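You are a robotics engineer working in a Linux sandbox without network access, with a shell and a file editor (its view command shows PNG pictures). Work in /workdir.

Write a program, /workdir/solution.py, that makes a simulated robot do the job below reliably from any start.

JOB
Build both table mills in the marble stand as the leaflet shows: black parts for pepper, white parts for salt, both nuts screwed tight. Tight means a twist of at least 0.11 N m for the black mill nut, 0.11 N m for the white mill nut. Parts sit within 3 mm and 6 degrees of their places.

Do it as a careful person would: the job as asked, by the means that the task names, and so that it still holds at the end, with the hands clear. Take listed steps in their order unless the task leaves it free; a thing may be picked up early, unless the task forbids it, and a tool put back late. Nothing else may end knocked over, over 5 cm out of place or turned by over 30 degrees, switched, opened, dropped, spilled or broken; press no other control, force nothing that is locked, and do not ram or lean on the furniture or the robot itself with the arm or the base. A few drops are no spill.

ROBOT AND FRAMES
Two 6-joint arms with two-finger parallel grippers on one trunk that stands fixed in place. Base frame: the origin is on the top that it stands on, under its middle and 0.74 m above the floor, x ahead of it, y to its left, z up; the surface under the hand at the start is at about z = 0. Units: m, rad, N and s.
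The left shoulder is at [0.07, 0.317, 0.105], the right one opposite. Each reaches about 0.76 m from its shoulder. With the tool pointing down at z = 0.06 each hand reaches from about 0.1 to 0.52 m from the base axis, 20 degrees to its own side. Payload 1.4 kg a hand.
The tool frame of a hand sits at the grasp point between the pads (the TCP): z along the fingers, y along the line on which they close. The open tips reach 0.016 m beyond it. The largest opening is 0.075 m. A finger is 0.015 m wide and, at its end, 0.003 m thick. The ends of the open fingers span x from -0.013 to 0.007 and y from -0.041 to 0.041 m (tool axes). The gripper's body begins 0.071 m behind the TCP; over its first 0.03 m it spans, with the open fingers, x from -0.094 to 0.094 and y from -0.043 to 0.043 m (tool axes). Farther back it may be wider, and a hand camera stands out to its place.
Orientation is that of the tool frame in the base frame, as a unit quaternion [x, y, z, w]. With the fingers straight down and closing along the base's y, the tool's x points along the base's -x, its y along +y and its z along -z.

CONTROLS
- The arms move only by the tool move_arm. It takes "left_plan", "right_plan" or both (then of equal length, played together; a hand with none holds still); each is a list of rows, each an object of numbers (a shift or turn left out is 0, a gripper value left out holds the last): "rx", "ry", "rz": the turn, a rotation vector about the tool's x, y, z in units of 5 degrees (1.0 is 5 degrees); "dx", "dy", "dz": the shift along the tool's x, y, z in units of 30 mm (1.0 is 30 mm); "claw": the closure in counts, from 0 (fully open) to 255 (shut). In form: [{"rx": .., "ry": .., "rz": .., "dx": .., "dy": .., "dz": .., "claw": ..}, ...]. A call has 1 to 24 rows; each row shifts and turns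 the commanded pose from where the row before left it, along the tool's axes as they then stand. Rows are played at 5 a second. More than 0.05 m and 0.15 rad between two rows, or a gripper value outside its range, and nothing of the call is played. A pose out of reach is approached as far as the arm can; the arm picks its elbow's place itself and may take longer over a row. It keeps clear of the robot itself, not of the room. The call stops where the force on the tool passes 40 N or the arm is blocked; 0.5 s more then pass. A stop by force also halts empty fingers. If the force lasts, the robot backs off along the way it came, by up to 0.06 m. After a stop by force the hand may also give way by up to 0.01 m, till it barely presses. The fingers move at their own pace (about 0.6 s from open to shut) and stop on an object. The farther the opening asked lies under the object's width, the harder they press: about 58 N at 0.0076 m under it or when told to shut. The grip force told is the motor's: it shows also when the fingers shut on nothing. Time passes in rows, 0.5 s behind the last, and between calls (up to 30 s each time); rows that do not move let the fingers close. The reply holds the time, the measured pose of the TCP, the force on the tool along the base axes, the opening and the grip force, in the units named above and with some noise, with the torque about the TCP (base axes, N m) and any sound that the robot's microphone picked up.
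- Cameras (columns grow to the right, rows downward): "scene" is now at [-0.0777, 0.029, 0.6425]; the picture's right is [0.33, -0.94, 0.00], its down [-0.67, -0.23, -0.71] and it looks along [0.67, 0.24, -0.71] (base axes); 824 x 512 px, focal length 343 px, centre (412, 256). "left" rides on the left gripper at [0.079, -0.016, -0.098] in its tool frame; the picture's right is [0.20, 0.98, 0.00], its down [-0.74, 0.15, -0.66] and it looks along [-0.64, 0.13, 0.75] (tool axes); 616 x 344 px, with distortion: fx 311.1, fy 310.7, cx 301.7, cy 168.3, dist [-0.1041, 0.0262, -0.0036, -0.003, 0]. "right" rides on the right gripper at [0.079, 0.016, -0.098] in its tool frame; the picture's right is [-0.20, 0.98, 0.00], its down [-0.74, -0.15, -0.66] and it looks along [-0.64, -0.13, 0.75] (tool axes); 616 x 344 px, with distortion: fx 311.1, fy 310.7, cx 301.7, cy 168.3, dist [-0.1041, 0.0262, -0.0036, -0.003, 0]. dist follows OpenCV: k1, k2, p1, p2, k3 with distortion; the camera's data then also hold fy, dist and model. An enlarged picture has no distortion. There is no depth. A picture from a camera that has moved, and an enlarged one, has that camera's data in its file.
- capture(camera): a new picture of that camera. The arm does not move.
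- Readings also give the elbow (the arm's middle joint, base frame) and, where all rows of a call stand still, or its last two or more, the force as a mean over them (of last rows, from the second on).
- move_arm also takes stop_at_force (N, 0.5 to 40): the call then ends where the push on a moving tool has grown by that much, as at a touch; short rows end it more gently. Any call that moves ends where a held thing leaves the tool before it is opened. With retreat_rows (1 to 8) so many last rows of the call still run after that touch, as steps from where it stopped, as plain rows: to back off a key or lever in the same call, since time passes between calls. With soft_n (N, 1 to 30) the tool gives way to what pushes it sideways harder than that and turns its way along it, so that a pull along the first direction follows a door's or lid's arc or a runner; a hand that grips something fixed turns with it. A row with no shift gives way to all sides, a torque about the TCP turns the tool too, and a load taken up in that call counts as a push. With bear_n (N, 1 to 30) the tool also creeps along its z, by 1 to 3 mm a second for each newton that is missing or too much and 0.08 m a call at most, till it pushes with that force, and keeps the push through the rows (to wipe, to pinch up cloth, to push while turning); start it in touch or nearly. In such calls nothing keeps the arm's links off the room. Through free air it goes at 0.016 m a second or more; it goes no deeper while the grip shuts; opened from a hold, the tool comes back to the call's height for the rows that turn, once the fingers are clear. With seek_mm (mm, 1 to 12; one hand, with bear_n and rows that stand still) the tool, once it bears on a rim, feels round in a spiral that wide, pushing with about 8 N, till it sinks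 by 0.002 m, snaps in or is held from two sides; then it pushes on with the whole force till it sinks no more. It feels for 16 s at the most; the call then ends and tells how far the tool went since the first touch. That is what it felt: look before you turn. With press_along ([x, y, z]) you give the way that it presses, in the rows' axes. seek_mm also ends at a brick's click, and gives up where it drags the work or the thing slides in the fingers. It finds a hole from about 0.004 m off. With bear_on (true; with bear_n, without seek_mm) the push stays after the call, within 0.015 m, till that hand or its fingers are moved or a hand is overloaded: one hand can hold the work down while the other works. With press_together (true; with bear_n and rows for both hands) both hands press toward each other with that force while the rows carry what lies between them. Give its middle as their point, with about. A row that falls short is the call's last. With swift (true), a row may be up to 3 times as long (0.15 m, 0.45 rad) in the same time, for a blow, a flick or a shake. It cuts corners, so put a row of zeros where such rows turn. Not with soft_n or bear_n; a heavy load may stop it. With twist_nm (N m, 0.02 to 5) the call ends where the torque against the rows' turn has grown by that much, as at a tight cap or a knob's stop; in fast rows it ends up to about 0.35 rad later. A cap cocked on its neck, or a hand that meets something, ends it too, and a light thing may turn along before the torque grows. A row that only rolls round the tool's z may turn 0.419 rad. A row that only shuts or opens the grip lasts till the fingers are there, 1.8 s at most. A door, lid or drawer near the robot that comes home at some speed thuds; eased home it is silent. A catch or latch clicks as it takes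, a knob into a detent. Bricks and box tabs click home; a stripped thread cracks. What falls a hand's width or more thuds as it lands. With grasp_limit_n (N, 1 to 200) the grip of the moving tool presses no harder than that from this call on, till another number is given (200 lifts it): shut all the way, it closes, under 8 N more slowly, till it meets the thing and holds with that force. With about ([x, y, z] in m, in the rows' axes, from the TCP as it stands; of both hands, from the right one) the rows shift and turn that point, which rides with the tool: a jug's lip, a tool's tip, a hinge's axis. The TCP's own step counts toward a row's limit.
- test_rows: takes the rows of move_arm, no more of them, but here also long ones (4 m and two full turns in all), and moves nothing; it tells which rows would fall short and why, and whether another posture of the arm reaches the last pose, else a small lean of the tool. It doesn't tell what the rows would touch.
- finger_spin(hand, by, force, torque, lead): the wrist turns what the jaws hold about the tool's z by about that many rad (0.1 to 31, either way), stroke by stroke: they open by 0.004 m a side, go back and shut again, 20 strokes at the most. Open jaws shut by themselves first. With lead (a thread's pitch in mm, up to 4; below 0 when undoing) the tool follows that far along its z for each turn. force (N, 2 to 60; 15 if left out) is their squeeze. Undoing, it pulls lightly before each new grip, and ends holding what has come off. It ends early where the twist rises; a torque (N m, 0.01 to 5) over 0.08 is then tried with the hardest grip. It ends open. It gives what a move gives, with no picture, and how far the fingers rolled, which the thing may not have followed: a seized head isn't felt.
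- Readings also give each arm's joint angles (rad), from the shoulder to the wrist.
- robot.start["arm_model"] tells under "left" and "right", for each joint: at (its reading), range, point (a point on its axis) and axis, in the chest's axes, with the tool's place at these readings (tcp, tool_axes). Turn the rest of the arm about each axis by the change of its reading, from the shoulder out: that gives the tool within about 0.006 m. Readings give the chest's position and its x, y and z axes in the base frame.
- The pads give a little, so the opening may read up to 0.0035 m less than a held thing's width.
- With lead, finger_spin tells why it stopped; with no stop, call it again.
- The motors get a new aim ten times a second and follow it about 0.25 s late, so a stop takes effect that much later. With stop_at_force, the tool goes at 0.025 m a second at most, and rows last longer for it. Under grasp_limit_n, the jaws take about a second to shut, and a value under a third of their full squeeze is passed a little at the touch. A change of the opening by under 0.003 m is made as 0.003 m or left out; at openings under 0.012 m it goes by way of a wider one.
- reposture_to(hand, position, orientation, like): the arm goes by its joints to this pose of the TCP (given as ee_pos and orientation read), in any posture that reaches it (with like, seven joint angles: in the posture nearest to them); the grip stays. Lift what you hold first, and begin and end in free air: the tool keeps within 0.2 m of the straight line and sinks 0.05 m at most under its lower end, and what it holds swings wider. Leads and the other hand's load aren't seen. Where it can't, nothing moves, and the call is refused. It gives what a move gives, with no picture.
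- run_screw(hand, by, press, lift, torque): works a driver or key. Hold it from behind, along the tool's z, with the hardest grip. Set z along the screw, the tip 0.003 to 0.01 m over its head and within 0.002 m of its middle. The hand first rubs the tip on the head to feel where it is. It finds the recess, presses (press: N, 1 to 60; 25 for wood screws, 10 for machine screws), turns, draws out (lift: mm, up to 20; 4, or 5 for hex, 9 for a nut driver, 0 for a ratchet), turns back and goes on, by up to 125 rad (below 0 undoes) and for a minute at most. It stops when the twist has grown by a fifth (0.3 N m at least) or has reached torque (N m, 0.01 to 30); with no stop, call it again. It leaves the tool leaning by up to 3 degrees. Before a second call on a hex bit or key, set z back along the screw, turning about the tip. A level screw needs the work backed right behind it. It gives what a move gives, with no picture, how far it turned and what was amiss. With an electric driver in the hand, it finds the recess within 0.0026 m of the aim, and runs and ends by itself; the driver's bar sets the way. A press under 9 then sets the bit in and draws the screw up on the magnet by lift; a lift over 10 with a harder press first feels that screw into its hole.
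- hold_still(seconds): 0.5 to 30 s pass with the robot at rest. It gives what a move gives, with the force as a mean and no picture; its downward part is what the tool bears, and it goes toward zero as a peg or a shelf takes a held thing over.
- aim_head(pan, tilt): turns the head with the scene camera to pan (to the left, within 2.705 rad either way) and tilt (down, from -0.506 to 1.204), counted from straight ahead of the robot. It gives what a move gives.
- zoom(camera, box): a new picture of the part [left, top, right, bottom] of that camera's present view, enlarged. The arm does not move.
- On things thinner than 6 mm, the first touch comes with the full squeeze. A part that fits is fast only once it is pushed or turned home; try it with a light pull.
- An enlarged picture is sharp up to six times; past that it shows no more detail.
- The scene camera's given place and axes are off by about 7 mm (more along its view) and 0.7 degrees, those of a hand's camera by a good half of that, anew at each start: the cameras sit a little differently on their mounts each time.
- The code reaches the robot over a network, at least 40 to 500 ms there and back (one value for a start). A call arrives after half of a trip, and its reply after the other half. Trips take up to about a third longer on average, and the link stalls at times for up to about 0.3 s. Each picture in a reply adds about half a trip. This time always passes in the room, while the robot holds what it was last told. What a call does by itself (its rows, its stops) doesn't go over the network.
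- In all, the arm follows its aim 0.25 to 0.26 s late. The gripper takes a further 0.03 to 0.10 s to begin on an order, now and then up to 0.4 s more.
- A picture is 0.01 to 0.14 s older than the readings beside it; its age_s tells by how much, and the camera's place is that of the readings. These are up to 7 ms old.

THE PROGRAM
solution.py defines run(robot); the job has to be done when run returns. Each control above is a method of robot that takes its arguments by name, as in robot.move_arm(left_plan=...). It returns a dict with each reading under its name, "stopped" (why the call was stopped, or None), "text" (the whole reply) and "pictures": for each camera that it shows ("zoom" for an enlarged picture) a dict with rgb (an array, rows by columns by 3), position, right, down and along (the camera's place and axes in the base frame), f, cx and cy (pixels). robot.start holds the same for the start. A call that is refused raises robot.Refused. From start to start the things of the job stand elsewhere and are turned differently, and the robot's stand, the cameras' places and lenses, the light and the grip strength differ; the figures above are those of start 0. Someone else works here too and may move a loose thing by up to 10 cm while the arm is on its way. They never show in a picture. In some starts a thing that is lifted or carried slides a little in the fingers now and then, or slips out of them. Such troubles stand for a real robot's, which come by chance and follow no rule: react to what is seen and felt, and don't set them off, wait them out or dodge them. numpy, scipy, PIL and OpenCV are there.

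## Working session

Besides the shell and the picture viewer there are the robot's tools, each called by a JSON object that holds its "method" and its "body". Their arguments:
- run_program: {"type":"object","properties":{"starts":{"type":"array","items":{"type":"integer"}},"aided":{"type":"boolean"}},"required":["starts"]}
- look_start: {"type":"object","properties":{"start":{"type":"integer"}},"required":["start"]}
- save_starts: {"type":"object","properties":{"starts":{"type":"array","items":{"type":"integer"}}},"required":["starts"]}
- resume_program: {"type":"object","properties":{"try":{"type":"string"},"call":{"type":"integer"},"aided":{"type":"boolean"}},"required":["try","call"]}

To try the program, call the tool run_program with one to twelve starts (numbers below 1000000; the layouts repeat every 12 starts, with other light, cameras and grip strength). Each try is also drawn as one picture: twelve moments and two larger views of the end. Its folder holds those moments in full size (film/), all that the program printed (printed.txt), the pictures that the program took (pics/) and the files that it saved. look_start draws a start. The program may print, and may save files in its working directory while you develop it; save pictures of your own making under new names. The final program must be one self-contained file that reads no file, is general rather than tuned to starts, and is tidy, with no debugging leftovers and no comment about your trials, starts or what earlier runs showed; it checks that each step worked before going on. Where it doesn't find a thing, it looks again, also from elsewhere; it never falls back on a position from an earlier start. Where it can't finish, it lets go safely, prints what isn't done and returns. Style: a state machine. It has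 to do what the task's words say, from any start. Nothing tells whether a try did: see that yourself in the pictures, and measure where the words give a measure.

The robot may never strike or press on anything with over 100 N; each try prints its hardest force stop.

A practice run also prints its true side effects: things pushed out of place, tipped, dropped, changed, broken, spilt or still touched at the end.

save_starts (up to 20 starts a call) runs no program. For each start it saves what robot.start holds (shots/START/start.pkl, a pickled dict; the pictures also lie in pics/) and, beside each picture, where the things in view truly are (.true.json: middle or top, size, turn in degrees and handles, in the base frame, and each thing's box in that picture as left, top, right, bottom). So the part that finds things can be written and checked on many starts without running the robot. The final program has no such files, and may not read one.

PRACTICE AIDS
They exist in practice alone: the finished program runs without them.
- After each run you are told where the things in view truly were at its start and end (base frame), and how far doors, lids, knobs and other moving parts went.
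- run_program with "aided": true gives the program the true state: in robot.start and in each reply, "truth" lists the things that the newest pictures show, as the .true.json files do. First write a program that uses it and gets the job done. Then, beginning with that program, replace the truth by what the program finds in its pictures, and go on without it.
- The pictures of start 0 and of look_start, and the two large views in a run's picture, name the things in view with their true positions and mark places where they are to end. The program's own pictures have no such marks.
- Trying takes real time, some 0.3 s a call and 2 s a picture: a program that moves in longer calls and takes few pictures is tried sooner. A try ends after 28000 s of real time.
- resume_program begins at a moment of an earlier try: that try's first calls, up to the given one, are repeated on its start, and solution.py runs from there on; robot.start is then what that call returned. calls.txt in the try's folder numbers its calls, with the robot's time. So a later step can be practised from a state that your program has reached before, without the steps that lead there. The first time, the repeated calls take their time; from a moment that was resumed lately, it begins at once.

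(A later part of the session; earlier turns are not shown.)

```bash
cd /workdir/dev; cat p1_base.py p2_vision.py
```

```text
"""Builds a pepper mill and a salt mill in their marble stand.

The left hand assembles. The right hand fetches what the left cannot reach and lends its camera
for a view from the side. Lengths are in m and angles in rad, unless a name or a note says mm.
"""
import itertools

import cv2
import numpy as np
from scipy import ndimage
from scipy.linalg import block_diag
from scipy.sparse.csgraph import shortest_path
from scipy.spatial import ConvexHull
from scipy.spatial.distance import cdist
from scipy.spatial.transform import Rotation

MM = 0.001
UP = np.array([0.0, 0.0, 1.0])


class Trouble(Exception):
    """A step did not work; the state machine decides what is tried next."""


# ---------------------------------------------------------------------------------- geometry

def vec(*values):
    return np.array(values, float)


def norm(v):
    return np.sqrt(np.einsum("...i,...i", v, v))


def unit(v):
    return v / np.maximum(norm(v), 1e-12)[..., None]


def wrap(angle):
    return (angle + np.pi) % (2 * np.pi) - np.pi


def level(angle):
    """The level direction with this bearing."""
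    return vec(np.cos(angle), np.sin(angle), 0.0)


def bearing(v):
    return np.arctan2(v[..., 1], v[..., 0])


def at_height(point, z):
    return vec(point[0], point[1], z)


def rot(rotvec):
    return Rotation.from_rotvec(rotvec).as_matrix()


def rotvec_of(matrix):
    return Rotation.from_matrix(matrix).as_rotvec()


def angle_between(a, b):
    return np.arctan2(norm(np.cross(a, b)), np.sum(a * b, axis=-1))


def turn_onto(a, b):
    """The shortest turn that takes direction a to direction b, as a rotation vector."""
    axis = np.cross(a, b)
    if norm(axis) < 1e-9:
        axis = np.cross(a, vec(0.6, 0.8, 0.0))
    return unit(axis) * angle_between(a, b)


def lopsided(way, along, across):
    """An ellipsoid, as a matrix, that reaches `along` this way and `across` all others."""
    return across * np.eye(3) + (along - across) * np.outer(unit(way), unit(way))


class Pose:
    """A place p and axes R (as columns)."""

    def __init__(self, p, R=None):
        self.p = np.array(p, float)
        self.R = np.eye(3) if R is None else np.array(R, float)

    @staticmethod
    def along(p, axis):
        return Pose(p, rot(turn_onto(UP, axis)))

    @property
    def axis(self):
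        return self.R[:, 2]

    def point(self, local):
        return np.asarray(local) @ self.R.T + self.p

    def local(self, points):
        return (np.asarray(points) - self.p) @ self.R

    def on_axis(self, height):
        return self.p + self.axis * height

    def __mul__(self, other):
        return Pose(self.point(other.p), self.R @ other.R)

    def inverse(self):
        return Pose(-self.p @ self.R, self.R.T)

    def shifted(self, shift):
        return Pose(self.p + shift, self.R)

    def turned(self, rotvec, about):
        R = rot(rotvec)
        return Pose(about + R @ (self.p - about), R @ self.R)


# ---------------------------------------------------------------------------------- pictures

class View:
    """An undistorted picture with its camera."""

    BINS = 8
    CHANNELS = np.float32([[0.33, 0.34, 0.33], [0.7, 0.0, -0.7], [-0.4, 0.8, -0.4]])

    def __init__(self, picture):
        self.rgb = np.asarray(picture["rgb"], np.float32)
        self.size = vec(self.rgb.shape[1], self.rgb.shape[0])
        self.eye = np.array(picture["position"], float)
        self.axes = np.array([picture[k] for k in ("right", "down", "along")], float)
        self.f = float(picture["f"])
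        self.centre = vec(picture["cx"], picture["cy"]) - 0.5
        self._cache = {}

    def project(self, points):
        c = (np.asarray(points) - self.eye) @ self.axes.T
        return self.centre + self.f * c[..., :2] / np.maximum(c[..., 2:], 1e-3)

    def depth(self, points):
        return (np.asarray(points) - self.eye) @ self.axes[2]

    def ray(self, pixels):
        xy = (np.asarray(pixels) - self.centre) / self.f
        return xy @ self.axes[:2] + self.axes[2]

    def on_plane(self, pixels, z=0.0):
        ray = self.ray(pixels)
        return self.eye + ray * (z - self.eye[2]) / np.minimum(ray[..., 2:], -1e-3)

    def holds(self, pixels, border=3):
        return np.all((pixels > border) & (pixels < self.size - 1 - border), axis=-1)

    @staticmethod
    def sample(image, pixels):
        """The image's values at pixels of any array shape."""
        flat = np.asarray(pixels, np.float32).reshape(-1, 2)
        grid = np.zeros((len(flat) // 1024 + 1, 1024, 2), np.float32)
        grid.reshape(-1, 2)[:len(flat)] = flat
        values = cv2.remap(image, grid, None, cv2.INTER_LINEAR, borderMode=cv2.BORDER_REPLICATE)
        return values.reshape((-1,) + image.shape[2:])[:len(flat)].reshape(pixels.shape[:-1] + image.shape[2:])

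    def slopes(self, blur):
        """Slopes of brightness and colour along columns and rows, in units of the picture's grain."""
        if ("slopes", blur) not in self._cache:
            smooth = cv2.GaussianBlur(cv2.transform(self.rgb, self.CHANNELS), (0, 0), blur)
            gx, gy = (cv2.Sobel(smooth, cv2.CV_32F, *order, ksize=1, scale=0.5) for order in ((1, 0), (0, 1)))
            grain = np.percentile(np.abs(gx[::7, ::7]), 40, axis=(0, 1)) * 1.9
            scale = np.diag(1 / np.maximum(grain, 0.3 / blur))
            self._cache["slopes", blur] = cv2.transform(gx, scale), cv2.transform(gy, scale)
        return self._cache["slopes", blur]

    @staticmethod
    def edge_worth(across, along):
        """0 to 1: how surely slopes across and along a line mean an edge on that line."""
        strength = np.maximum(norm(across) - 0.8 * norm(along), 0.0)
        return strength ** 2 / (strength ** 2 + 9.0)

    def edge_maps(self):
        """For each direction of the normal, a half-size map of the edges' worth."""
        if "maps" not in self._cache:
            gx, gy = (g[::2, ::2].copy() for g in self.slopes(1.6))
            angles = np.float32(np.arange(self.BINS) * np.pi / self.BINS)
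            worth = [self.edge_worth(gx * c + gy * s, gy * c - gx * s).astype(np.float32)
                     for c, s in zip(np.cos(angles), np.sin(angles))]
            self._cache["maps"] = [cv2.GaussianBlur(w, (0, 0), 0.7) for w in worth]
        return self._cache["maps"]

    def edge_profiles(self, pixels, normals, offsets, blur):
        """The worth of an edge at each offset along each normal."""
        tangents = normals[:, ::-1] * (-1, 1)
        spots = (pixels[:, None, None] + normals[:, None, None] * offsets[None, :, None, None]
                 + tangents[:, None, None] * vec(-2.5, 0.0, 2.5)[None, None, :, None])
        gx, gy = (self.sample(g, spots).mean(axis=2) for g in self.slopes(blur))
        nx, ny = normals[:, :1, None], normals[:, 1:, None]
        across, along = gx * nx + gy * ny, gy * nx - gx * ny
        return self.edge_worth(across, along), norm(across)


# ---------------------------------------------------------------------------------- shapes

def circle(x, y, z, radius):
    return [(x + radius * np.cos(t), y + radius * np.sin(t), z) for t in np.linspace(0, 2 * np.pi, 41)]


class Turned:
    """A solid of revolution about its z. Its outlines are lists of (radius, height) in mm.

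    `walls` give a silhouette, `rims` show as circles; each ends with a weight. `section` is a
    list of polygons of the solid, for what it hides. `drums` (radius, bottom, top) enclose it.
    The band `face` (bottom, top, radius) shows its colour.
    """

    CELL = 0.25 * MM

    def __init__(self, section, walls, rims, drums=None, face=None, reversible=False):
        self.section, self.walls, self.rims, self.reversible = section, walls, rims, reversible
        self.radius, self.height = np.vstack(section).max(axis=0) * MM
        self.drums = drums or [(self.radius / MM, 0, self.height / MM)]
        self.face = vec(*face) * MM if face else vec(0.3 * self.height, 0.97 * self.height, 0.85 * self.radius)
        self.hulls = np.array([circle(0, 0, z0, r)[::2] + circle(0, 0, z1, r)[::2] for r, z0, z1 in self.drums]) * MM
        self.corners = self.hulls.reshape(-1, 3)
        solid = np.zeros((int(self.height / self.CELL) + 4, int(self.radius / self.CELL) + 4), np.uint8)
        for polygon in section:
            cv2.fillPoly(solid, [np.round(np.array(polygon) * MM / self.CELL + (0, 1)).astype(np.int32)], 1)
        self.solid = cv2.erode(solid, np.ones((5, 5), np.uint8)) > 0

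    def topped(self, other, lift):
        """This solid with another one on its axis, `lift` higher."""
        dz = lift / MM
        return Turned(self.section + [[(r, z + dz) for r, z in polygon] for polygon in other.section],
                      self.walls + [(r0, z0 + dz, r1, z1 + dz, w) for r0, z0, r1, z1, w in other.walls],
                      self.rims + [(r, z + dz, w) for r, z, w in other.rims],
                      self.drums + [(r, z0 + dz, z1 + dz) for r, z0, z1 in other.drums])

    def gap(self, pose, points):
        """How far the points lie outside."""
        local = pose.local(points)
        r, z0, z1 = np.transpose(self.drums) * MM
        out, z = norm(local[..., None, :2]) - r, local[..., 2:]
        over = np.maximum(z0 - z, z - z1)
        return (np.hypot(np.maximum(out, 0), np.maximum(over, 0)) + np.minimum(np.maximum(out, over), 0)).min(axis=-1)

    def hides(self, pose, points, eye):
        """Which of the points this solid hides from the eye."""
        start = pose.local(points)
        ray = unit(pose.local(eye) - start)
        flat = np.maximum(norm(ray[:, :2]), 1e-3)
        nearest = -np.sum(start[:, :2] * ray[:, :2], axis=1) / flat ** 2
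        inside = np.sqrt(np.maximum(self.radius ** 2 - norm(start[:, :2] + ray[:, :2] * nearest[:, None]) ** 2, 0)) / flat
        ends = np.sort((vec(0, self.height) - start[:, 2:]) / (ray[:, 2:] + 1e-9), axis=1)
        enters = np.maximum(np.maximum(nearest - inside, ends[:, 0]), 0)
        leaves = np.minimum(np.minimum(nearest + inside, ends[:, 1]), norm(pose.local(eye) - start))
        steps = np.linspace(enters, np.maximum(leaves, enters), 64, axis=1)
        x, y, z = (start[:, k, None] + ray[:, k, None] * steps for k in range(3))
        column = np.minimum(np.sqrt(x * x + y * y) / self.CELL, self.solid.shape[1] - 1)
        row = np.clip(z / self.CELL + 1.5, 0, self.solid.shape[0] - 1)
        return self.solid[row.astype(int), column.astype(int)].any(axis=1)

    def edges(self, pose, eye, spacing):
        """Points on the edges that the eye sees, with their directions, weights and line numbers."""
        seen_from = pose.local(eye)
        distance, facing = np.hypot(*seen_from[:2]) + 1e-9, bearing(seen_from)
        lines = []
        for number, (r, z, weight) in enumerate(self.rims):
            t = np.linspace(0, 2 * np.pi, max(12, int(2 * np.pi * r * MM / spacing)), endpoint=False)
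            c, s = np.cos(t), np.sin(t)
            lines.append((np.c_[r * c, r * s, z + 0 * t] * MM, np.c_[-s, c, 0 * t], weight, number))
        for number, (r0, z0, r1, z1, weight) in enumerate(self.walls, len(self.rims)):
            cosine = (r0 * MM + (r1 - r0) / (z1 - z0) * (seen_from[2] - z0 * MM)) / distance
            if abs(cosine) < 1:
                count = max(2, int(abs(z1 - z0) * MM / spacing))
                t = (np.arange(count)[:, None] + 0.5) / count
                for side in (-1, 1):
                    out = level(facing + side * np.arccos(cosine))
                    a, b = (out * r0 + UP * z0) * MM, (out * r1 + UP * z1) * MM
                    lines.append((a + (b - a) * t, unit(b - a) + 0 * t, weight, number))
        return visible_edges(self, pose, eye, lines)


def drum(radius, height):
    return Turned([[(0, 0), (radius, 0), (radius, height), (0, height)]], [], [])


def visible_edges(shape, pose, eye, lines):
    points = pose.point(np.vstack([line[0] for line in lines]))
    tangents = np.vstack([line[1] for line in lines]) @ pose.R.T
    weights, numbers = (np.concatenate([np.full(len(line[0]), line[k]) for line in lines]) for k in (2, 3))
    shown = ~shape.hides(pose, points, eye)
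    return points[shown], tangents[shown], weights[shown], numbers[shown]


class Block:
    """A convex solid, given by its corners, with `lines` (corners, weight) that show as edges; all in mm."""

    def __init__(self, corners, lines=()):
        self.corners = np.array(corners, float) * MM
        self.hulls = self.corners[None]
        self.lines = [(np.array(line, float) * MM, weight) for line, weight in lines]
        self.planes = np.unique(ConvexHull(self.corners).equations.round(6), axis=0)
        self.radius, self.height = norm(self.corners[:, :2]).max(), self.corners[:, 2].max()

    @staticmethod
    def slab(length, width, height, lines=()):
        ring = [(x * length / 2, y * width / 2) for x, y in ((-1, -1), (1, -1), (1, 1), (-1, 1), (-1, -1))]
        top, foot = ([(x, y, z) for x, y in ring] for z in (height, 0))
        return Block(top + foot, [(top, 1.0), (foot, 0.3), *lines])

    def gap(self, pose, points):
        """How far the points lie outside, at the least."""
        return (pose.local(points) @ self.planes[:, :3].T + self.planes[:, 3]).max(axis=-1)

    def hides(self, pose, points, eye):
        start = pose.local(points)
        outside = start @ self.planes[:, :3].T + self.planes[:, 3] + 0.2 * MM
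        closing = (pose.local(eye) - start) @ self.planes[:, :3].T
        crossing = -outside / np.where(np.abs(closing) < 1e-12, 1e-12, closing)
        enters = np.where(closing < 0, crossing, 0.0).max(axis=1)
        leaves = np.where(closing >= 0, crossing, 1.0).min(axis=1)
        return enters < leaves

    def edges(self, pose, eye, spacing):
        lines = []
        for number, (corners, weight) in enumerate(self.lines):
            for a, b in zip(corners, corners[1:]):
                count = max(1, int(norm(b - a) / spacing))
                t = (np.arange(count)[:, None] + 0.5) / count
                lines.append((a + (b - a) * t, unit(b - a) + 0 * t, weight, number))
        return visible_edges(self, pose, eye, lines)


class Balls:
    """A solid made of balls."""

    AROUND = unit(np.array([way for way in itertools.product((-1.0, 0.0, 1.0), repeat=3) if any(way)]))

    def __init__(self, centres, radii):
        self.centres, self.radii = centres, radii
        self.hulls = centres[:, None] + radii[:, None, None] * self.AROUND
        self.corners = self.hulls.reshape(-1, 3)

    def gap(self, pose, points):
        return (cdist(pose.local(points), self.centres) - self.radii).min(axis=1)

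    def hides(self, pose, points, eye):
        start = pose.local(points)
        ray = pose.local(eye) - start
        toward = self.centres - start[:, None]
        share = np.clip(np.sum(toward * ray[:, None], axis=-1) / np.sum(ray * ray, axis=-1)[:, None], 0, 1)
        return (norm(toward - share[..., None] * ray[:, None]) < self.radii).any(axis=1)


def fingertips(opening):
    """The outlines of both fingertips as the hand's own camera sees them, in the tool's frame."""
    back = [(6, 2.9, 15.5), (6.6, 3.8, 9.6), (7.2, 4.5, 2.6), (8, 5.1, -5.4), (8, 8.4, -17.4)]
    pad = [(5.4, 0.15, 15), (-4.5, 0.15, 15), (-13.3, 0.15, 4.6), (-26, 0.15, -11.4)]
    lines = [([(x, side * (opening / MM / 2 + y), z) for x, y, z in line], 1.0)
             for side in (-1, 1) for line in (back, pad)]
    return Block([(x, y, z) for x in (-95, 12) for y in (-45, 45) for z in (-85, -60)] + [(-95, 0, -59)], lines)


def finger(side):
    """One finger as two blocks, in the tool's frame but with its pad on y = 0; the first has its outlines."""
    end = [(-36, -18, 7), (-13.3, 4.6, 4.5), (-5.3, 15.8, 3), (5.8, 15.8, 3), (7.2, 2.6, 4.5), (8.2, -18, 8.5)]
    root = [(8.5, -18, 9), (-38, -18, 7), (9, -45, 30), (-95, -50, 20), (9, -70, 30), (-95, -70, 20)]
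    faces = [[[(x, side * thickness * outer, z) for x, z, thickness in piece] for outer in (0, 1)] for piece in (end, root)]
    return [Block(faces[0][0] + faces[0][1], [(face, 1.0) for face in faces[0]]), Block(faces[1][0] + faces[1][1])]


FINGERS = {side: finger(side) for side in (-1, 1)}


def finger_pair(near, opening):
    """The outlines of both fingers' ends, in the tool's frame, as they look from the side `near`."""
    lines = [(line / MM + (0, side * opening / MM / 2, 0), weight) for side in (near, -near) for line, weight in FINGERS[side][0].lines]
    return Block(np.vstack([line for line, _ in lines[:2]]), lines[:3])


# The inner ends of the plates that the arms stand on, in the base frame.
PLATES = Block([(x, y, z) for x in (24, 96) for y in (-300, 300) for z in (0, 2)],
               [([(x, side * y, 2) for x, y in ((24, 265), (24, 205), (29, 200), (91, 200), (96, 205), (96, 250))], 1.0)
                for side in (-1, 1)]
               + [(circle(x, y, 2, 3)[::5], 1.0) for x in (40, 80) for y in (-250, -210, 210, 250)])
# The stand's wells lie along its x; its labels lie toward -y.
WELLS = [vec(x, 0.008, 0.012) for x in (-0.055, 0.055)]
LABELS = [vec(x, -0.037, 0.026) for x in (-0.055, 0.055)]
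STAND = Block.slab(210, 100, 26, [(circle(x, 8, 26, 29.3), 1.5) for x in (-55, 55)])
PEGS = [vec(x, 0.0, 0.009) for x in (-0.081, -0.027, 0.027, 0.081)]
BOARD = Block.slab(210, 44, 9)
PEG = Block.slab(5, 5, 11)
SHAPES = {
    "jar": Turned(
        [[(0, 0), (25, 0), (28, 4), (25.7, 88), (25.5, 90), (20.8, 90), (20.8, 100), (19.8, 102), (17.7, 102),
          (17.5, 96), (3, 96), (3, 146.5), (1.8, 148), (0, 148)]],
        [(27.6, 6, 25.4, 84, 0.3), (20.8, 91, 20.7, 100, 1), (3, 97, 3, 139, 1), (2.75, 140, 2.75, 146.3, 2)],
        [(25.5, 90, 1), (25.6, 87.8, 0.4), (19.8, 102, 0.7), (17.7, 102, 0.7), (20.8, 90, 0.3), (17.5, 96, 0.3),
         (27, 1, 0.3), (1.9, 148, 1)],
        [(28, 0, 90), (21, 90, 102), (3, 102, 148)], (90, 102, 19.5)),
    "spring": Turned(
        [[(4.8, 0), (6.3, 0), (6.3, 16), (4.8, 16)]],
        [(6.2, 1, 6.2, 15, 1)],
        [(6.15, 0.5, 1), (6.15, 15.5, 1), (4.72, 15.8, 0.7), (4.72, 0.2, 0.7)], reversible=True),
    "ring": Turned(
        [[(13, 0), (16.3, 0), (17, 23), (16.3, 24), (13, 24)]],
        [(16.75, 1, 16.9, 23, 1)],
        [(16.6, 0.4, 1), (16.9, 23.4, 1), (13, 24, 1), (13, 0, 1)], reversible=True),
    "cone": Turned(
        [[(3.6, 0), (8, 0), (11.5, 10), (11.5, 19), (9, 20), (3.6, 20)]],
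        [(8.5, 0.5, 11.6, 10, 1), (11.6, 10, 11.6, 18.5, 1)],
        [(8.2, 0, 1), (11.6, 10, 0.3), (11.55, 19, 0.7), (3.6, 20, 1.5), (3.6, 0, 1.5)]),
    "crown": Turned(
        [[(22, 0), (25.7, 0), (27, 48), (25.6, 50), (3.7, 50), (3.7, 44), (22, 44)]],
        [(25.7, 1, 27, 47, 1)],
        [(25.5, 0.3, 0.5), (25.7, 50, 1), (26.9, 48, 0.3), (3.7, 50, 3), (22, 0, 0.5)], face=(46, 50, 18)),
    "nut": Turned(
        [[(0, 12), (3.2, 12), (3.2, 0), (12.3, 0), (13, 1), (13, 14.5), (11, 17), (0, 17)]],
        [(13.05, 1, 13.05, 14.5, 1)],
        [(12.6, 0.4, 1), (13.05, 14.5, 0.3), (11.05, 17, 1), (3.2, 0, 1.5)]),
}
SEATS = {"jar": 0.0, "spring": 0.096, "ring": 0.096, "cone": 0.112, "crown": 0.090, "nut": 0.140}


# ---------------------------------------------------------------------------------- fitting

class Fit:
    """Lays a shape's edges onto those of a picture, starting from a guessed pose.

    `spread` (m) and `tilt` (rad) tell how far off the guess may be: each is one size, one for each
    base axis, or an ellipsoid. `screens` are (shape, pose) pairs that may stand in front. `span`
    limits the edges that count to these heights of the shape. It tilts about its middle, or about
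    the height `pivot`.
    """

    def __init__(self, view, shape, guess, spread, tilt=0.05, screens=(), span=None, pivot=None):
        self.view, self.shape, self.guess, self.span = view, shape, guess, span
        outline = shape.edges(guess, view.eye, shape.radius / 3)[0]
        outline = np.vstack([outline, guess.point(shape.corners[::3] * (1.05, 1.05, 1.0))])
        self.screens = [(solid, place) for solid, place in screens if solid.hides(place, outline, view.eye).any()]
        height = np.mean(span) if span else max(shape.height, 0) / 2
        self.pivot_height = height if pivot is None else pivot
        self.pivot, middle = guess.on_axis(self.pivot_height), guess.on_axis(height)
        self.pose, self.score, self.share, self.whole_weight = guess, 0.0, 0.0, 1.0
        self.scale = view.f / max(view.depth(middle), 0.02)
        self.spacing = np.clip(shape.radius * self.scale / 14, 2, 6) / self.scale
        spread, tilt = (size if np.ndim(size) == 2 else np.eye(3) * size for size in (spread, tilt))
        self.prior = np.linalg.inv(block_diag(spread @ spread, tilt @ tilt))
        sight = unit(middle - view.eye)
        self.deeper = sight / np.sqrt(sight @ self.prior[:3, :3] @ sight)
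        to_pixels = self.scale * (view.axes[:2] - np.outer((view.project(middle) - view.centre) / view.f, view.axes[2]))
        self.scatter = to_pixels @ spread @ spread @ to_pixels.T

    def edges(self, pose):
        points, tangents, weights, numbers = self.shape.edges(pose, self.view.eye, self.spacing)
        keep = np.ones(len(points), bool)
        if self.span:
            heights = pose.local(points)[:, 2]
            keep &= (heights >= self.span[0]) & (heights <= self.span[1])
        self.whole_weight = weights[keep].sum()
        for shape, place in self.screens:
            keep &= ~shape.hides(place, points, self.view.eye)
        return points[keep], tangents[keep], weights[keep], numbers[keep]

    def in_picture(self, points, tangents):
        pixels = self.view.project(points)
        run = unit(self.view.project(points + tangents * 1e-4) - pixels)
        return pixels, run[:, ::-1] * (1, -1)

    def starts(self, guess, count):
        """The likeliest shifts of a guess across the line of sight."""
        points, tangents, weights, _ = self.edges(guess)
        reach = int(np.clip(1.25 * np.sqrt(self.scatter.diagonal().max()), 2, 130))
        pixels, normals = self.in_picture(points, tangents)
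        bins = np.round(bearing(normals) / np.pi * View.BINS).astype(int) % View.BINS
        maps = [np.pad(m, 2 * reach + 1, constant_values=0.12) for m in self.view.edge_maps()]
        total = np.zeros((2 * reach + 1,) * 2, np.float32)
        near = self.view.holds(pixels, -2 * reach + 2)
        for (x, y), k, weight in zip(np.round(pixels[near] / 2).astype(int) + reach + 1, bins[near], weights[near]):
            total += np.float32(weight) * maps[k][y:y + 2 * reach + 1, x:x + 2 * reach + 1]
        shifts = 2.0 * np.stack(np.meshgrid(*[np.arange(-reach, reach + 1)] * 2), axis=-1)
        total = total / max(weights[near].sum(), 1e-6) - 0.006 * np.sum(shifts @ np.linalg.inv(self.scatter) * shifts, axis=-1)
        rows, columns = np.nonzero(total == ndimage.maximum_filter(total, 5))
        best = np.argsort(-total[rows, columns])[:count]
        return [guess.shifted(shifts[rows[i], columns[i]] @ self.view.axes[:2] / self.scale) for i in best]

    def error(self, pose):
        return np.r_[pose.on_axis(self.pivot_height) - self.pivot, rotvec_of(pose.R @ self.guess.R.T)]

    def refine(self, pose, slacks=(5, 4, 3, 2.2, 1.6, 1.2, 1.0, 1.0)):
        """Draws the edges, round by round, to the picture's edges within a shrinking slack (px)."""
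        for round_number, slack in enumerate(slacks):
            if round_number % 3 == 0:
                points, tangents, weights, _ = self.edges(pose)
                local, runs = pose.local(points), tangents @ pose.R
            points = pose.point(local)
            pixels, normals = self.in_picture(points, runs @ pose.R.T)
            offsets = np.linspace(-2.5, 2.5, 21) * slack
            worth, strength = self.view.edge_profiles(pixels, normals, offsets, 1.6 if slack > 2 else 1.1)
            crest = (strength / (ndimage.maximum_filter1d(strength, int(8 / slack) * 2 + 1, axis=1) + 1e-6)) ** 6
            belief = worth * crest * np.exp(-0.5 * (offsets / slack) ** 2)
            mass = belief.sum(axis=1) + 1e-9
            misses = belief @ offsets / mass
            trust = belief.max(axis=1)
            trust = weights * self.view.holds(pixels) * trust / (trust + 0.15) / (6 * (slack ** 2 + 0.5))
            pivot = pose.on_axis(self.pivot_height)
            pull = (self.view.f * normals @ self.view.axes[:2]
                    - np.sum(normals * (pixels - self.view.centre), axis=1)[:, None] * self.view.axes[2])
            pull /= self.view.depth(points)[:, None]
            J = np.c_[pull, np.cross(points - pivot, pull)]
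            step = np.linalg.solve(J.T @ (J * trust[:, None]) + self.prior,
                                   1.3 * J.T @ (trust * misses) - self.prior @ self.error(pose))
            pose = pose.turned(step[3:], pivot).shifted(step[:3])
        return pose

    def rate(self, pose):
        """The share of the edges that the picture bears out, and the share that is in view."""
        points, tangents, weights, _ = self.edges(pose)
        pixels, normals = self.in_picture(points, tangents)
        shown = self.view.holds(pixels)
        if shown.sum() < 8:
            return 0.0, 0.0
        worth, strength = self.view.edge_profiles(pixels, normals, np.arange(-4.0, 5.0), 1.1)
        worth = worth[:, 3:6].max(axis=1) * (strength[:, 3:6].max(axis=1) / (strength.max(axis=1) + 1e-6)) ** 2
        return np.average(worth[shown], weights=weights[shown]), weights[shown].sum() / self.whole_weight

    @property
    def evidence(self):
        """The score, raised for a shape that explains much: for choosing among shapes."""
        return self.score + 0.06 * np.log(self.score * self.share * self.whole_weight * self.spacing / 0.1 + 1e-3)

    def skin(self):
        """Points of the shape's upper part that the picture shows."""
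        low, high, radius = self.shape.face
        points = self.pose.point([p for z in np.linspace(low, high, 5) for p in circle(0, 0, z, radius)[::2]])
        for shape, place in self.screens:
            points = points[~shape.hides(place, points, self.view.eye)]
        return points if len(points) else self.pose.p[None]

    def paleness(self):
        """How bright the shape is in blue, against what lies around it."""
        around = self.pose.on_axis(self.shape.height / 4) + circle(0, 0, 0, self.shape.radius + 0.025)
        own, other = (self.view.sample(self.view.rgb, self.view.project(points))[:, 2] for points in (self.skin(), around))
        return np.percentile(own, 70) / (np.percentile(other, 60) + 1)

    def run(self, tries=3):
        """Searches and refines; with no tries, only refines the guess."""
        points = self.edges(self.guess)[0]
        if len(points) < 8:
            return self
        growth = np.ptp(self.view.project(points + self.deeper) - self.view.project(points), axis=0).max()
        guesses = [self.guess.shifted(k * self.deeper) for k in ((0, -1.3, 1.3) if growth > 8 else (0,))]
        best = -np.inf
        for start in [start for guess in guesses for start in self.starts(guess, tries)] or [self.guess]:
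            pose = self.refine(start)
            score, share = self.rate(pose)
            error = self.error(pose)
            merit = score * share ** 0.3 - 0.004 * error @ self.prior @ error
            if merit > best:
                best, self.pose, self.score, self.share = merit, pose, score, share
        return self
```

```bash
cd /workdir/dev; cat p3_arm.py p4_world.py
```

```text
# ---------------------------------------------------------------------------------- the robot

TIPS = vec(-0.002, 0.0, 0.016)      # the point between the fingertips, in the tool's frame
WIDEST = 0.075


def pointing(yaw, lean):
    """Tool axes that point down and lean by `lean` toward the bearing `yaw`; takes arrays too."""
    yaw, lean = np.broadcast_arrays(yaw, lean)
    turns = Rotation.from_euler("yz", np.c_[-lean.ravel(), yaw.ravel()]).as_matrix()
    return (turns * vec(-1, 1, -1)).reshape(yaw.shape + (3, 3))


def tips_at(point, R):
    return Pose(point - R @ TIPS, R)


class Chain:
    """An arm's kinematics, for arrays of postures: azimuth, shoulder, elbow, pitch, yaw and roll."""

    UPPER, FORE, FORE_BEND, WRIST = 0.264, 0.2522, 0.2402, 0.074
    TOOL = vec(0.044, 0.0, 0.1663)
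    LOW = vec(-2.5, -1.536, 0.25, -1.536, -1.536, -2.06)
    HIGH = vec(2.5, 2.06, 3.054, 1.536, 1.536, 2.06)

    def __init__(self, side):
        self.side, self.base = side, vec(0.06, 0.3 * side, 0.0)

    def links(self, q):
        """The tool's place and axes, the joints' places and the direction of the yaw joint."""
        q = np.moveaxis(np.asarray(q), -1, 0)[..., None]
        ahead = np.cos(q[0]) * vec(1, 0, 0) + np.sin(q[0]) * vec(0, 1, 0)

        def tilted(angle):
            return ahead * np.sin(angle) + UP * np.cos(angle)

        shoulder = self.base + 0.02 * ahead + 0.105 * UP
        elbow = shoulder + self.UPPER * tilted(q[1])
        knuckle = elbow + self.FORE * tilted(q[1] + q[2] - self.FORE_BEND)
        link, pin = tilted(q[1] + q[2] + q[3]), tilted(q[1] + q[2] + q[3] - np.pi / 2)
        wrist = knuckle + self.WRIST * link
        z = link * np.cos(q[4]) + np.cross(UP, ahead) * np.sin(q[4])
        x = -pin * np.cos(q[5]) - np.cross(z, pin) * np.sin(q[5])
        R = np.stack([x, np.cross(z, x), z], axis=-1)
        return wrist + R @ self.TOOL, R, (shoulder, elbow, knuckle, wrist), pin

    def solve(self, p, R):
        """The postures for these tool poses, and how far (rad) each lies inside the arm's limits."""
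        wrist = p - R @ self.TOOL - self.base
        azimuth, out = bearing(wrist), norm(wrist[..., :2])
        ahead = unit(wrist * vec(1, 1, 0))
        x, z = R[..., 0], R[..., 2]
        tilt = np.arctan2(np.sum(z * ahead, axis=-1), z[..., 2]) % (2 * np.pi)
        yaw = np.arcsin(np.clip(np.sum(z * np.cross(UP, ahead), axis=-1), -1, 1))
        pin = UP * np.sin(tilt)[..., None] - ahead * np.cos(tilt)[..., None]
        roll = np.arctan2(-np.sum(x * np.cross(z, pin), axis=-1), -np.sum(x * pin, axis=-1))
        u, v = out - 0.02 - self.WRIST * np.sin(tilt), wrist[..., 2] - 0.105 - self.WRIST * np.cos(tilt)
        bend = np.arccos(np.clip((u * u + v * v - self.UPPER ** 2 - self.FORE ** 2) / (2 * self.UPPER * self.FORE), -1, 1))
        shoulder = np.arctan2(u, v) - np.arctan2(self.FORE * np.sin(bend), self.UPPER + self.FORE * np.cos(bend))
        elbow = bend + self.FORE_BEND
        q = np.stack([azimuth, shoulder, elbow, tilt - shoulder - elbow, yaw, roll], axis=-1)
        return q, np.minimum(np.minimum(q - self.LOW, self.HIGH - q).min(axis=-1), 4 * (out - 0.05))

    def hand_balls(self, opening):
        """Balls (x, y, z, radius) in the tool's frame that fill the hand; the first 16 are the fingers' ends."""
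        finger = [(0, 2, 12, 5), (2, 4, 1, 7), (-12, 3, 0, 8), (0, 7, -15, 10), (-18, 6, -15, 10), (-33, 4, -17, 8),
                  (-4, 13, -35, 15), (-28, 11, -35, 14), (-52, 8, -38, 12), (-4, 15, -55, 17), (-30, 14, -55, 17),
                  (-56, 10, -55, 16), (-81, 6, -57, 14)]
        balls = [(x, side * (opening / MM / 2 + y), z, r) for x, y, z, r in finger for side in (-1, 1)]
        balls += [(x, y, -72, 18) for x in (-80, -55, -30, -4) for y in (-30, 0, 30)]
        balls += [(-44, 0, z, 31) for z in (-100, -130, -160)]
        balls += [(28, 0, -90, 15), (55, -8 * self.side, -95, 15), (86, -18 * self.side, -106, 22)]
        return np.array(balls) * MM

    def balls(self, q, carried):
        """Centres and radii of balls that fill the arm: those `carried` in the tool's frame, then the links'."""
        p, R, (shoulder, elbow, knuckle, wrist), pin = self.links(q)
        links = [(wrist + 0.04 * pin, 0.037), (wrist + 0.072 * pin, 0.037), (knuckle, 0.048), (elbow, 0.055)]
        links += [(elbow + (knuckle - elbow) * t, 0.048) for t in (0.25, 0.5, 0.75)]
        links += [(shoulder + (elbow - shoulder) * t, 0.042) for t in (0.75, 0.5, 0.25)] + [(shoulder, 0.055)]
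        centres = np.concatenate([p[..., None, :] + carried[:, :3] @ np.swapaxes(R, -1, -2),
                                  np.stack([centre for centre, _ in links], axis=-2)], axis=-2)
        return centres, np.r_[carried[:, 3], [radius for _, radius in links]]


class Link:
    """The calls to the robot, and its latest readings."""

    def __init__(self, robot):
        self.robot, self.readings = robot, dict(robot.start)

    def call(self, control, **arguments):
        try:
            reply = getattr(self.robot, control)(**arguments)
        except self.robot.Refused as refusal:
            raise Trouble(f"{control} was refused: {refusal}") from None
        self.readings.update(reply)
        return reply


class Camera:
    """Takes enlarged pictures of chosen spots."""

    def __init__(self, link, name):
        self.link, self.name = link, name
        self.whole = View(link.call("capture", camera=name)["pictures"][name])

    def enlarge(self, pixel, times):
        half = self.whole.size / (2 * np.clip(times, 1.0, 6.0))
        middle = np.clip(pixel, half, self.whole.size - half)
        box = [float(v) for v in (*(middle - half), *(middle + half))]
        return View(self.link.call("zoom", camera=self.name, box=box)["pictures"]["zoom"])

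    def nominal(self, points):
        return points

    def look(self, points, border):
        """A picture that holds these points and `border` (m) around them."""
        points = self.nominal(np.atleast_2d(points))
        pixels = self.whole.project(points)
        pad = border * self.whole.f / max(self.whole.depth(points).min(), 0.03)
        low, high = pixels.min(axis=0) - pad, pixels.max(axis=0) + pad
        return self.enlarge((low + high) / 2, (self.whole.size / (high - low)).min())


class HeadCamera(Camera):
    """Looks down on the whole table; the plates under the arms show how far off its given place is."""

    def __init__(self, link):
        link.call("aim_head", pan=0.15, tilt=1.0)
        super().__init__(link, "scene")
        self.error = Pose(np.zeros(3))
        view = self.look(PLATES.corners, 0.03)
        fit = Fit(view, PLATES, self.error, 0.015, vec(0.03, 0.012, 0.025), pivot=view.eye[2]).run(6)
        if fit.score > 0.5:
            self.error = fit.pose

    def nominal(self, points):
        return self.error.point(points)

    def enlarge(self, pixel, times):
        view = super().enlarge(pixel, times)
        view.eye, view.axes = self.error.local(view.eye), view.axes @ self.error.R
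        return view


class HandCamera(Camera):
    """Its pictures are placed by the arm's readings and by `shift`, its measured offset on the mount."""

    def __init__(self, arm):
        super().__init__(arm.link, arm.name)
        self.arm, self.first_pose, self.shift, self.trust = arm, arm.pose, np.zeros(3), 0.6
        self.place = arm.pose.local(self.whole.eye)
        self.sight = unit(self.whole.axes[2] - 0.2 * self.whole.axes[1]) @ arm.pose.R

    def nominal(self, points):
        return self.first_pose.point(self.arm.pose.local(points) - self.shift)

    def frames(self, local):
        """Whether points, given in the tool's frame, show in the picture beyond the fingers."""
        pixels = self.whole.project(self.first_pose.point(local))
        return self.whole.holds(pixels, 30) & (pixels[..., 1] < 0.6 * self.whole.size[1])

    def enlarge(self, pixel, times):
        view = super().enlarge(pixel, times)
        view.eye = view.eye + self.arm.pose.R @ self.shift
        return view

    def true_up(self):
        """Measures the camera's offset by where it sees its own fingertips; the clearest measurement holds."""
        pose = self.arm.pose
        fit = Fit(self.look(pose.point(vec(0, 0, -0.005)), 0.045), fingertips(self.arm.opening), pose, 0.005, 0.005).run(2)
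        if fit.score > self.trust:
            self.trust, self.shift = fit.score, self.shift - pose.local(fit.pose.p)


class Arm:
    """Moves one arm through poses that are given as the readings give them."""

    STEP, TURN = 0.035, 0.13

    def __init__(self, link, name, side):
        self.link, self.name, self.chain = link, name, Chain(side)
        self.camera = HandCamera(self)
        self.load = None        # the Thing in the fingers
        self.grip = None        # its pose in the tool's frame

    def reading(self, what):
        return np.array(self.link.readings[f"{self.name}_{what}"], float)

    @property
    def pose(self):
        return Pose(self.reading("ee_pos"), Rotation.from_quat(self.reading("orientation")).as_matrix())

    @property
    def opening(self):
        return float(self.reading("gripper_width"))

    @property
    def posture(self):
        return self.chain.solve(self.pose.p, self.pose.R)[0]

    def body(self, shrink=1.0):
        """The arm as it stands, as a (shape, pose) pair."""
        centres, radii = self.chain.balls(self.posture, self.chain.hand_balls(self.opening))
        return Balls(centres, radii * shrink), Pose(np.zeros(3))

    def fingers(self):
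        """The fingers as they stand, as (shape, pose) pairs."""
        pose = self.pose
        return [(block, pose * Pose((0, side * self.opening / 2, 0))) for side in (-1, 1) for block in FINGERS[side]]

    @staticmethod
    def rows(poses):
        rows = []
        for a, b in zip(poses, poses[1:]):
            step = np.r_[a.local(b.p) / 0.03, rotvec_of(a.R.T @ b.R) / np.radians(5)]
            rows.append(dict(zip(("dx", "dy", "dz", "rx", "ry", "rz"), map(float, step))))
        return rows

    @staticmethod
    def claw_row(opening):
        return {"claw": float(np.clip(255 * (1 - opening / WIDEST), 0, 255))}

    def play(self, rows, **options):
        """Plays rows. Tells whether a stop that was asked for ended them; any other stop is a Trouble."""
        options = {name: value for name, value in options.items() if value is not None}
        for first in range(0, len(rows), 24):
            stopped = self.link.call("move_arm", **{f"{self.name}_plan": rows[first:first + 24]}, **options)["stopped"]
            if stopped and "asked" not in stopped:
                raise Trouble(f"the {self.name} arm {stopped.split(';')[0]}")
            if stopped:
                return True
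        return False

    def line(self, start, goal, step, turn):
        swing = rotvec_of(goal.R @ start.R.T)
        count = int(max(norm(goal.p - start.p) / step, norm(swing) / turn)) + 1
        return [Pose(start.p + (goal.p - start.p) * t, rot(swing * t) @ start.R) for t in np.linspace(0, 1, count + 1)]

    def slide(self, goal, step=0.015, **options):
        """Moves in a straight line; tells whether a touch stopped it."""
        return self.play(self.rows(self.line(self.pose, goal, step, 0.1)), **options)

    def settle(self, goal, tolerance=1.0 * MM):
        """Moves in a straight line, and again for what the soft joints left over."""
        for _ in range(3):
            self.slide(goal)
            if norm(self.pose.p - goal.p) < tolerance:
                break
        if norm(self.pose.p - goal.p) > 0.008:
            raise Trouble(f"the {self.name} arm fell short of its goal")

    def sweep(self, postures):
        """Moves evenly from posture to posture, slowly at the ends."""
        poses = [Pose(*self.chain.links(postures[0])[:2])]
        for a, b in zip(postures, postures[1:]):
            p, R = self.chain.links(np.linspace(a, b, 200))[:2]
            turns = Rotation.from_matrix(R[1:] @ np.swapaxes(R[:-1], 1, 2)).magnitude()
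            effort = np.r_[0, np.cumsum(np.maximum(norm(np.diff(p, axis=0)) / self.STEP, turns / self.TURN))]
            marks = np.linspace(0, effort[-1], int(effort[-1]) + 2)
            marks = np.sort(np.r_[marks[1:], 0.3 * marks[1], marks[-1] - 0.3 * marks[1]])
            for t in np.interp(marks, effort, np.linspace(0, 1, 200)):
                poses.append(Pose(*self.chain.links(a + (b - a) * t)[:2]))
        self.play(self.rows(poses))

    def open(self, opening):
        if abs(opening - self.opening) > 0.003:
            self.play([self.claw_row(opening)])

    @staticmethod
    def centred(grip, shape):
        """A part's pose in the tool's frame, drawn to the middle between the fingers."""
        held = grip.on_axis(np.clip(grip.local(TIPS)[2], 0, shape.height))
        return grip.turned(turn_onto(grip.axis, grip.axis * vec(1, 0, 1)), held).shifted(vec(0, -held[1], 0))

    def take(self, thing, pose, force):
        """Shuts the fingers on a part that was seen at this pose."""
        grip = self.centred(self.pose.inverse() * pose, thing.shape)
        self.play([self.claw_row(0.0)], grasp_limit_n=force)
        self.load, self.grip = thing, grip
        self.check_load()

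    def find_load(self, view, screens=()):
        """Fits the held part, which may have slid or turned between the fingers but cannot have moved through them."""
        shape, across = self.load.shape, self.pose.R[:, 1]
        guess = self.pose * self.centred(self.grip, shape)
        near, wide = (Fit(view, shape, guess, lopsided(across, 0.0008, slide), lopsided(across, turn, 0.015), self.fingers() + list(screens))
                      for slide, turn in ((0.0015, 0.03), (0.005, 0.15)))
        fit = wide if near.run().score < 0.7 and wide.run().evidence > near.evidence + 0.1 else near
        if fit.score > 0.42:
            self.grip = self.pose.inverse() * fit.pose
            return fit
        return None

    def review_grip(self):
        return self.find_load(self.camera.look((self.pose * self.grip).point(self.load.shape.corners), 0.008))

    def holding(self):
        return self.load is not None and -0.0085 < self.opening - 2 * self.load.shape.radius < 0.003

    def check_load(self):
        if self.load and not self.holding():
            raise Trouble(f"the {self.name} hand has no hold of the {self.load}")

    def let_go(self):
        self.open(self.load.opening)
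        self.load = None

# ---------------------------------------------------------------------------------- the world

ORIGIN = Pose(np.zeros(3))
COLOURS = ("black", "white")
STEPS = ("jar", "spring", "ring", "cone", "crown", "nut")       # the leaflet's order
STEEL = ("spring", "crown")                                     # these fit either mill


class Thing:
    """A part of a mill; its pose has its origin in the middle of the part's underside."""

    def __init__(self, kind, colour, pose, score=1.0):
        self.kind, self.colour, self.pose, self.score = kind, "steel" if kind in STEEL else colour, pose, score
        self.shape, self.tries = SHAPES[kind], 0
        self.opening = min(2 * self.shape.radius + 0.02, WIDEST)

    def __str__(self):
        return f"{self.colour} {self.kind}"

    @property
    def middle(self):
        return self.pose.on_axis(self.shape.height / 2)

    @property
    def upright(self):
        return self.pose.axis[2] > 0.7

    @property
    def lying(self):
        return abs(self.pose.axis[2]) <= 0.7

    @property
    def rest_height(self):
        """How high its middle is over what it rests on."""
        return self.shape.radius if self.lying else self.shape.height / 2

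    def hidden(self, screens, eye):
        points = self.pose.point(self.shape.corners[::4])
        return np.any([shape.hides(pose, points, eye) for shape, pose in screens if pose is not self.pose], axis=0).mean() > 0.3

    def among(self, things):
        return any(self.kind == other.kind and norm(self.middle - other.middle) < 0.02 + self.shape.radius for other in things)


class Mill:
    """One mill as far as it is built."""

    def __init__(self, colour):
        self.colour, self.well, self.tight = colour, None, False
        self.parts, self.shapes = [], []        # with each part, the shape of all up to it

    def __str__(self):
        return "pepper mill" if self.colour == "black" else "salt mill"

    @property
    def shape(self):
        return self.shapes[-1]

    def add(self, kind):
        self.shapes.append(self.shape.topped(SHAPES[kind], SEATS[kind]) if self.parts else SHAPES[kind])
        self.parts.append(kind)

    def needs(self):
        """The (kind, colour) of the parts that are still to come, in their order."""
        return [(kind, "steel" if kind in STEEL else self.colour) for kind in STEPS[len(self.parts):]]


class World:
    """What is known of the table, as (shape, pose) pairs and Things."""

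    BODY = [(Block.slab(72, 200, 12), Pose((0.06, y, 0))) for y in (-0.3, 0.3)] + [
        (drum(42, 140), Pose((0.065, y, 0))) for y in (-0.3, 0.3)] + [(drum(54, 30), Pose((0.01, 0, 0)))]
    MAST = (drum(38, 700), ORIGIN)

    def __init__(self):
        self.room, self.clutter, self.loose = [], [], []
        self.stand = self.board = None
        self.mills = [Mill(colour) for colour in COLOURS]

    def furniture(self, without=()):
        solids = self.BODY + self.room + [(STAND, self.stand)] * bool(self.stand and STAND not in without)
        return solids + [(mill.shape, Pose(mill.well)) for mill in self.mills if mill.parts and mill not in without]

    def pegs(self):
        return [(PEG, self.board * Pose(peg)) for peg in PEGS] if self.board else []

    def solids(self, without=()):
        solids = self.furniture(without) + self.clutter + self.pegs() + [self.MAST]
        solids += [(BOARD, self.board)] * bool(self.board and BOARD not in without)
        return solids + [(thing.shape, thing.pose) for thing in self.loose if thing not in without]

    def replace(self, old, new):
        """Notes a part that a hand has seen or put down, as resting squarely on what is under it."""
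        axis = unit(new.pose.axis * (vec(1, 1, 0) if new.lying else UP))
        axis = axis * (-1 if new.shape.reversible and axis[2] < 0 else 1)
        middle = at_height(new.middle, self.floor(new.middle) + new.rest_height)
        new.pose = Pose.along(middle - axis * new.shape.height / 2, axis)
        new.tries = old.tries if old else 0
        self.loose = [thing for thing in self.loose if thing is not old] + [new]

    def floor(self, point):
        """The height of what a part would stand on here."""
        slabs = [(shape, pose) for shape, pose in ((STAND, self.stand), (BOARD, self.board)) if pose]
        return max((shape.height for shape, pose in slabs if shape.gap(pose, at_height(point, 0.004)) < 0), default=0.0)

    @staticmethod
    def within_reach(points):
        return (np.hypot(points[..., 0] - 0.06, np.abs(points[..., 1]) - 0.3) < 0.68) & (points[..., 0] > -0.03) & (norm(points[..., :2]) > 0.085)

    def wanted(self):
        """The (kind, colour) of each part that is not built in yet."""
        return [part for mill in self.mills for part in mill.needs()]


def less(wanted, things):
    """What remains of a list of (kind, colour) when these things are taken from it."""
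    rest = list(wanted)
    for thing in things:
        if (thing.kind, thing.colour) in rest:
            rest.remove((thing.kind, thing.colour))
    return rest


def clearance(solids, centres, radii, most=0.04):
    """The least gap between any of the balls and any solid, up to `most`; balls lie along the last axis."""
    points = centres.reshape(-1, 3)
    radii = np.broadcast_to(radii, centres.shape[:-1]).ravel()
    gaps = np.full(len(points), most)
    for shape, pose in solids:
        corners = pose.point(shape.corners)
        low, high = corners.min(axis=0) - most, corners.max(axis=0) + most
        near = np.arange(len(points))
        for k in (2, 1, 0):
            near = near[(points[near, k] + radii[near] > low[k]) & (points[near, k] - radii[near] < high[k])]
        if len(near):
            gaps[near] = np.minimum(gaps[near], shape.gap(pose, points[near]) - radii[near])
    return gaps.reshape(centres.shape[:-1]).min(axis=-1)
```

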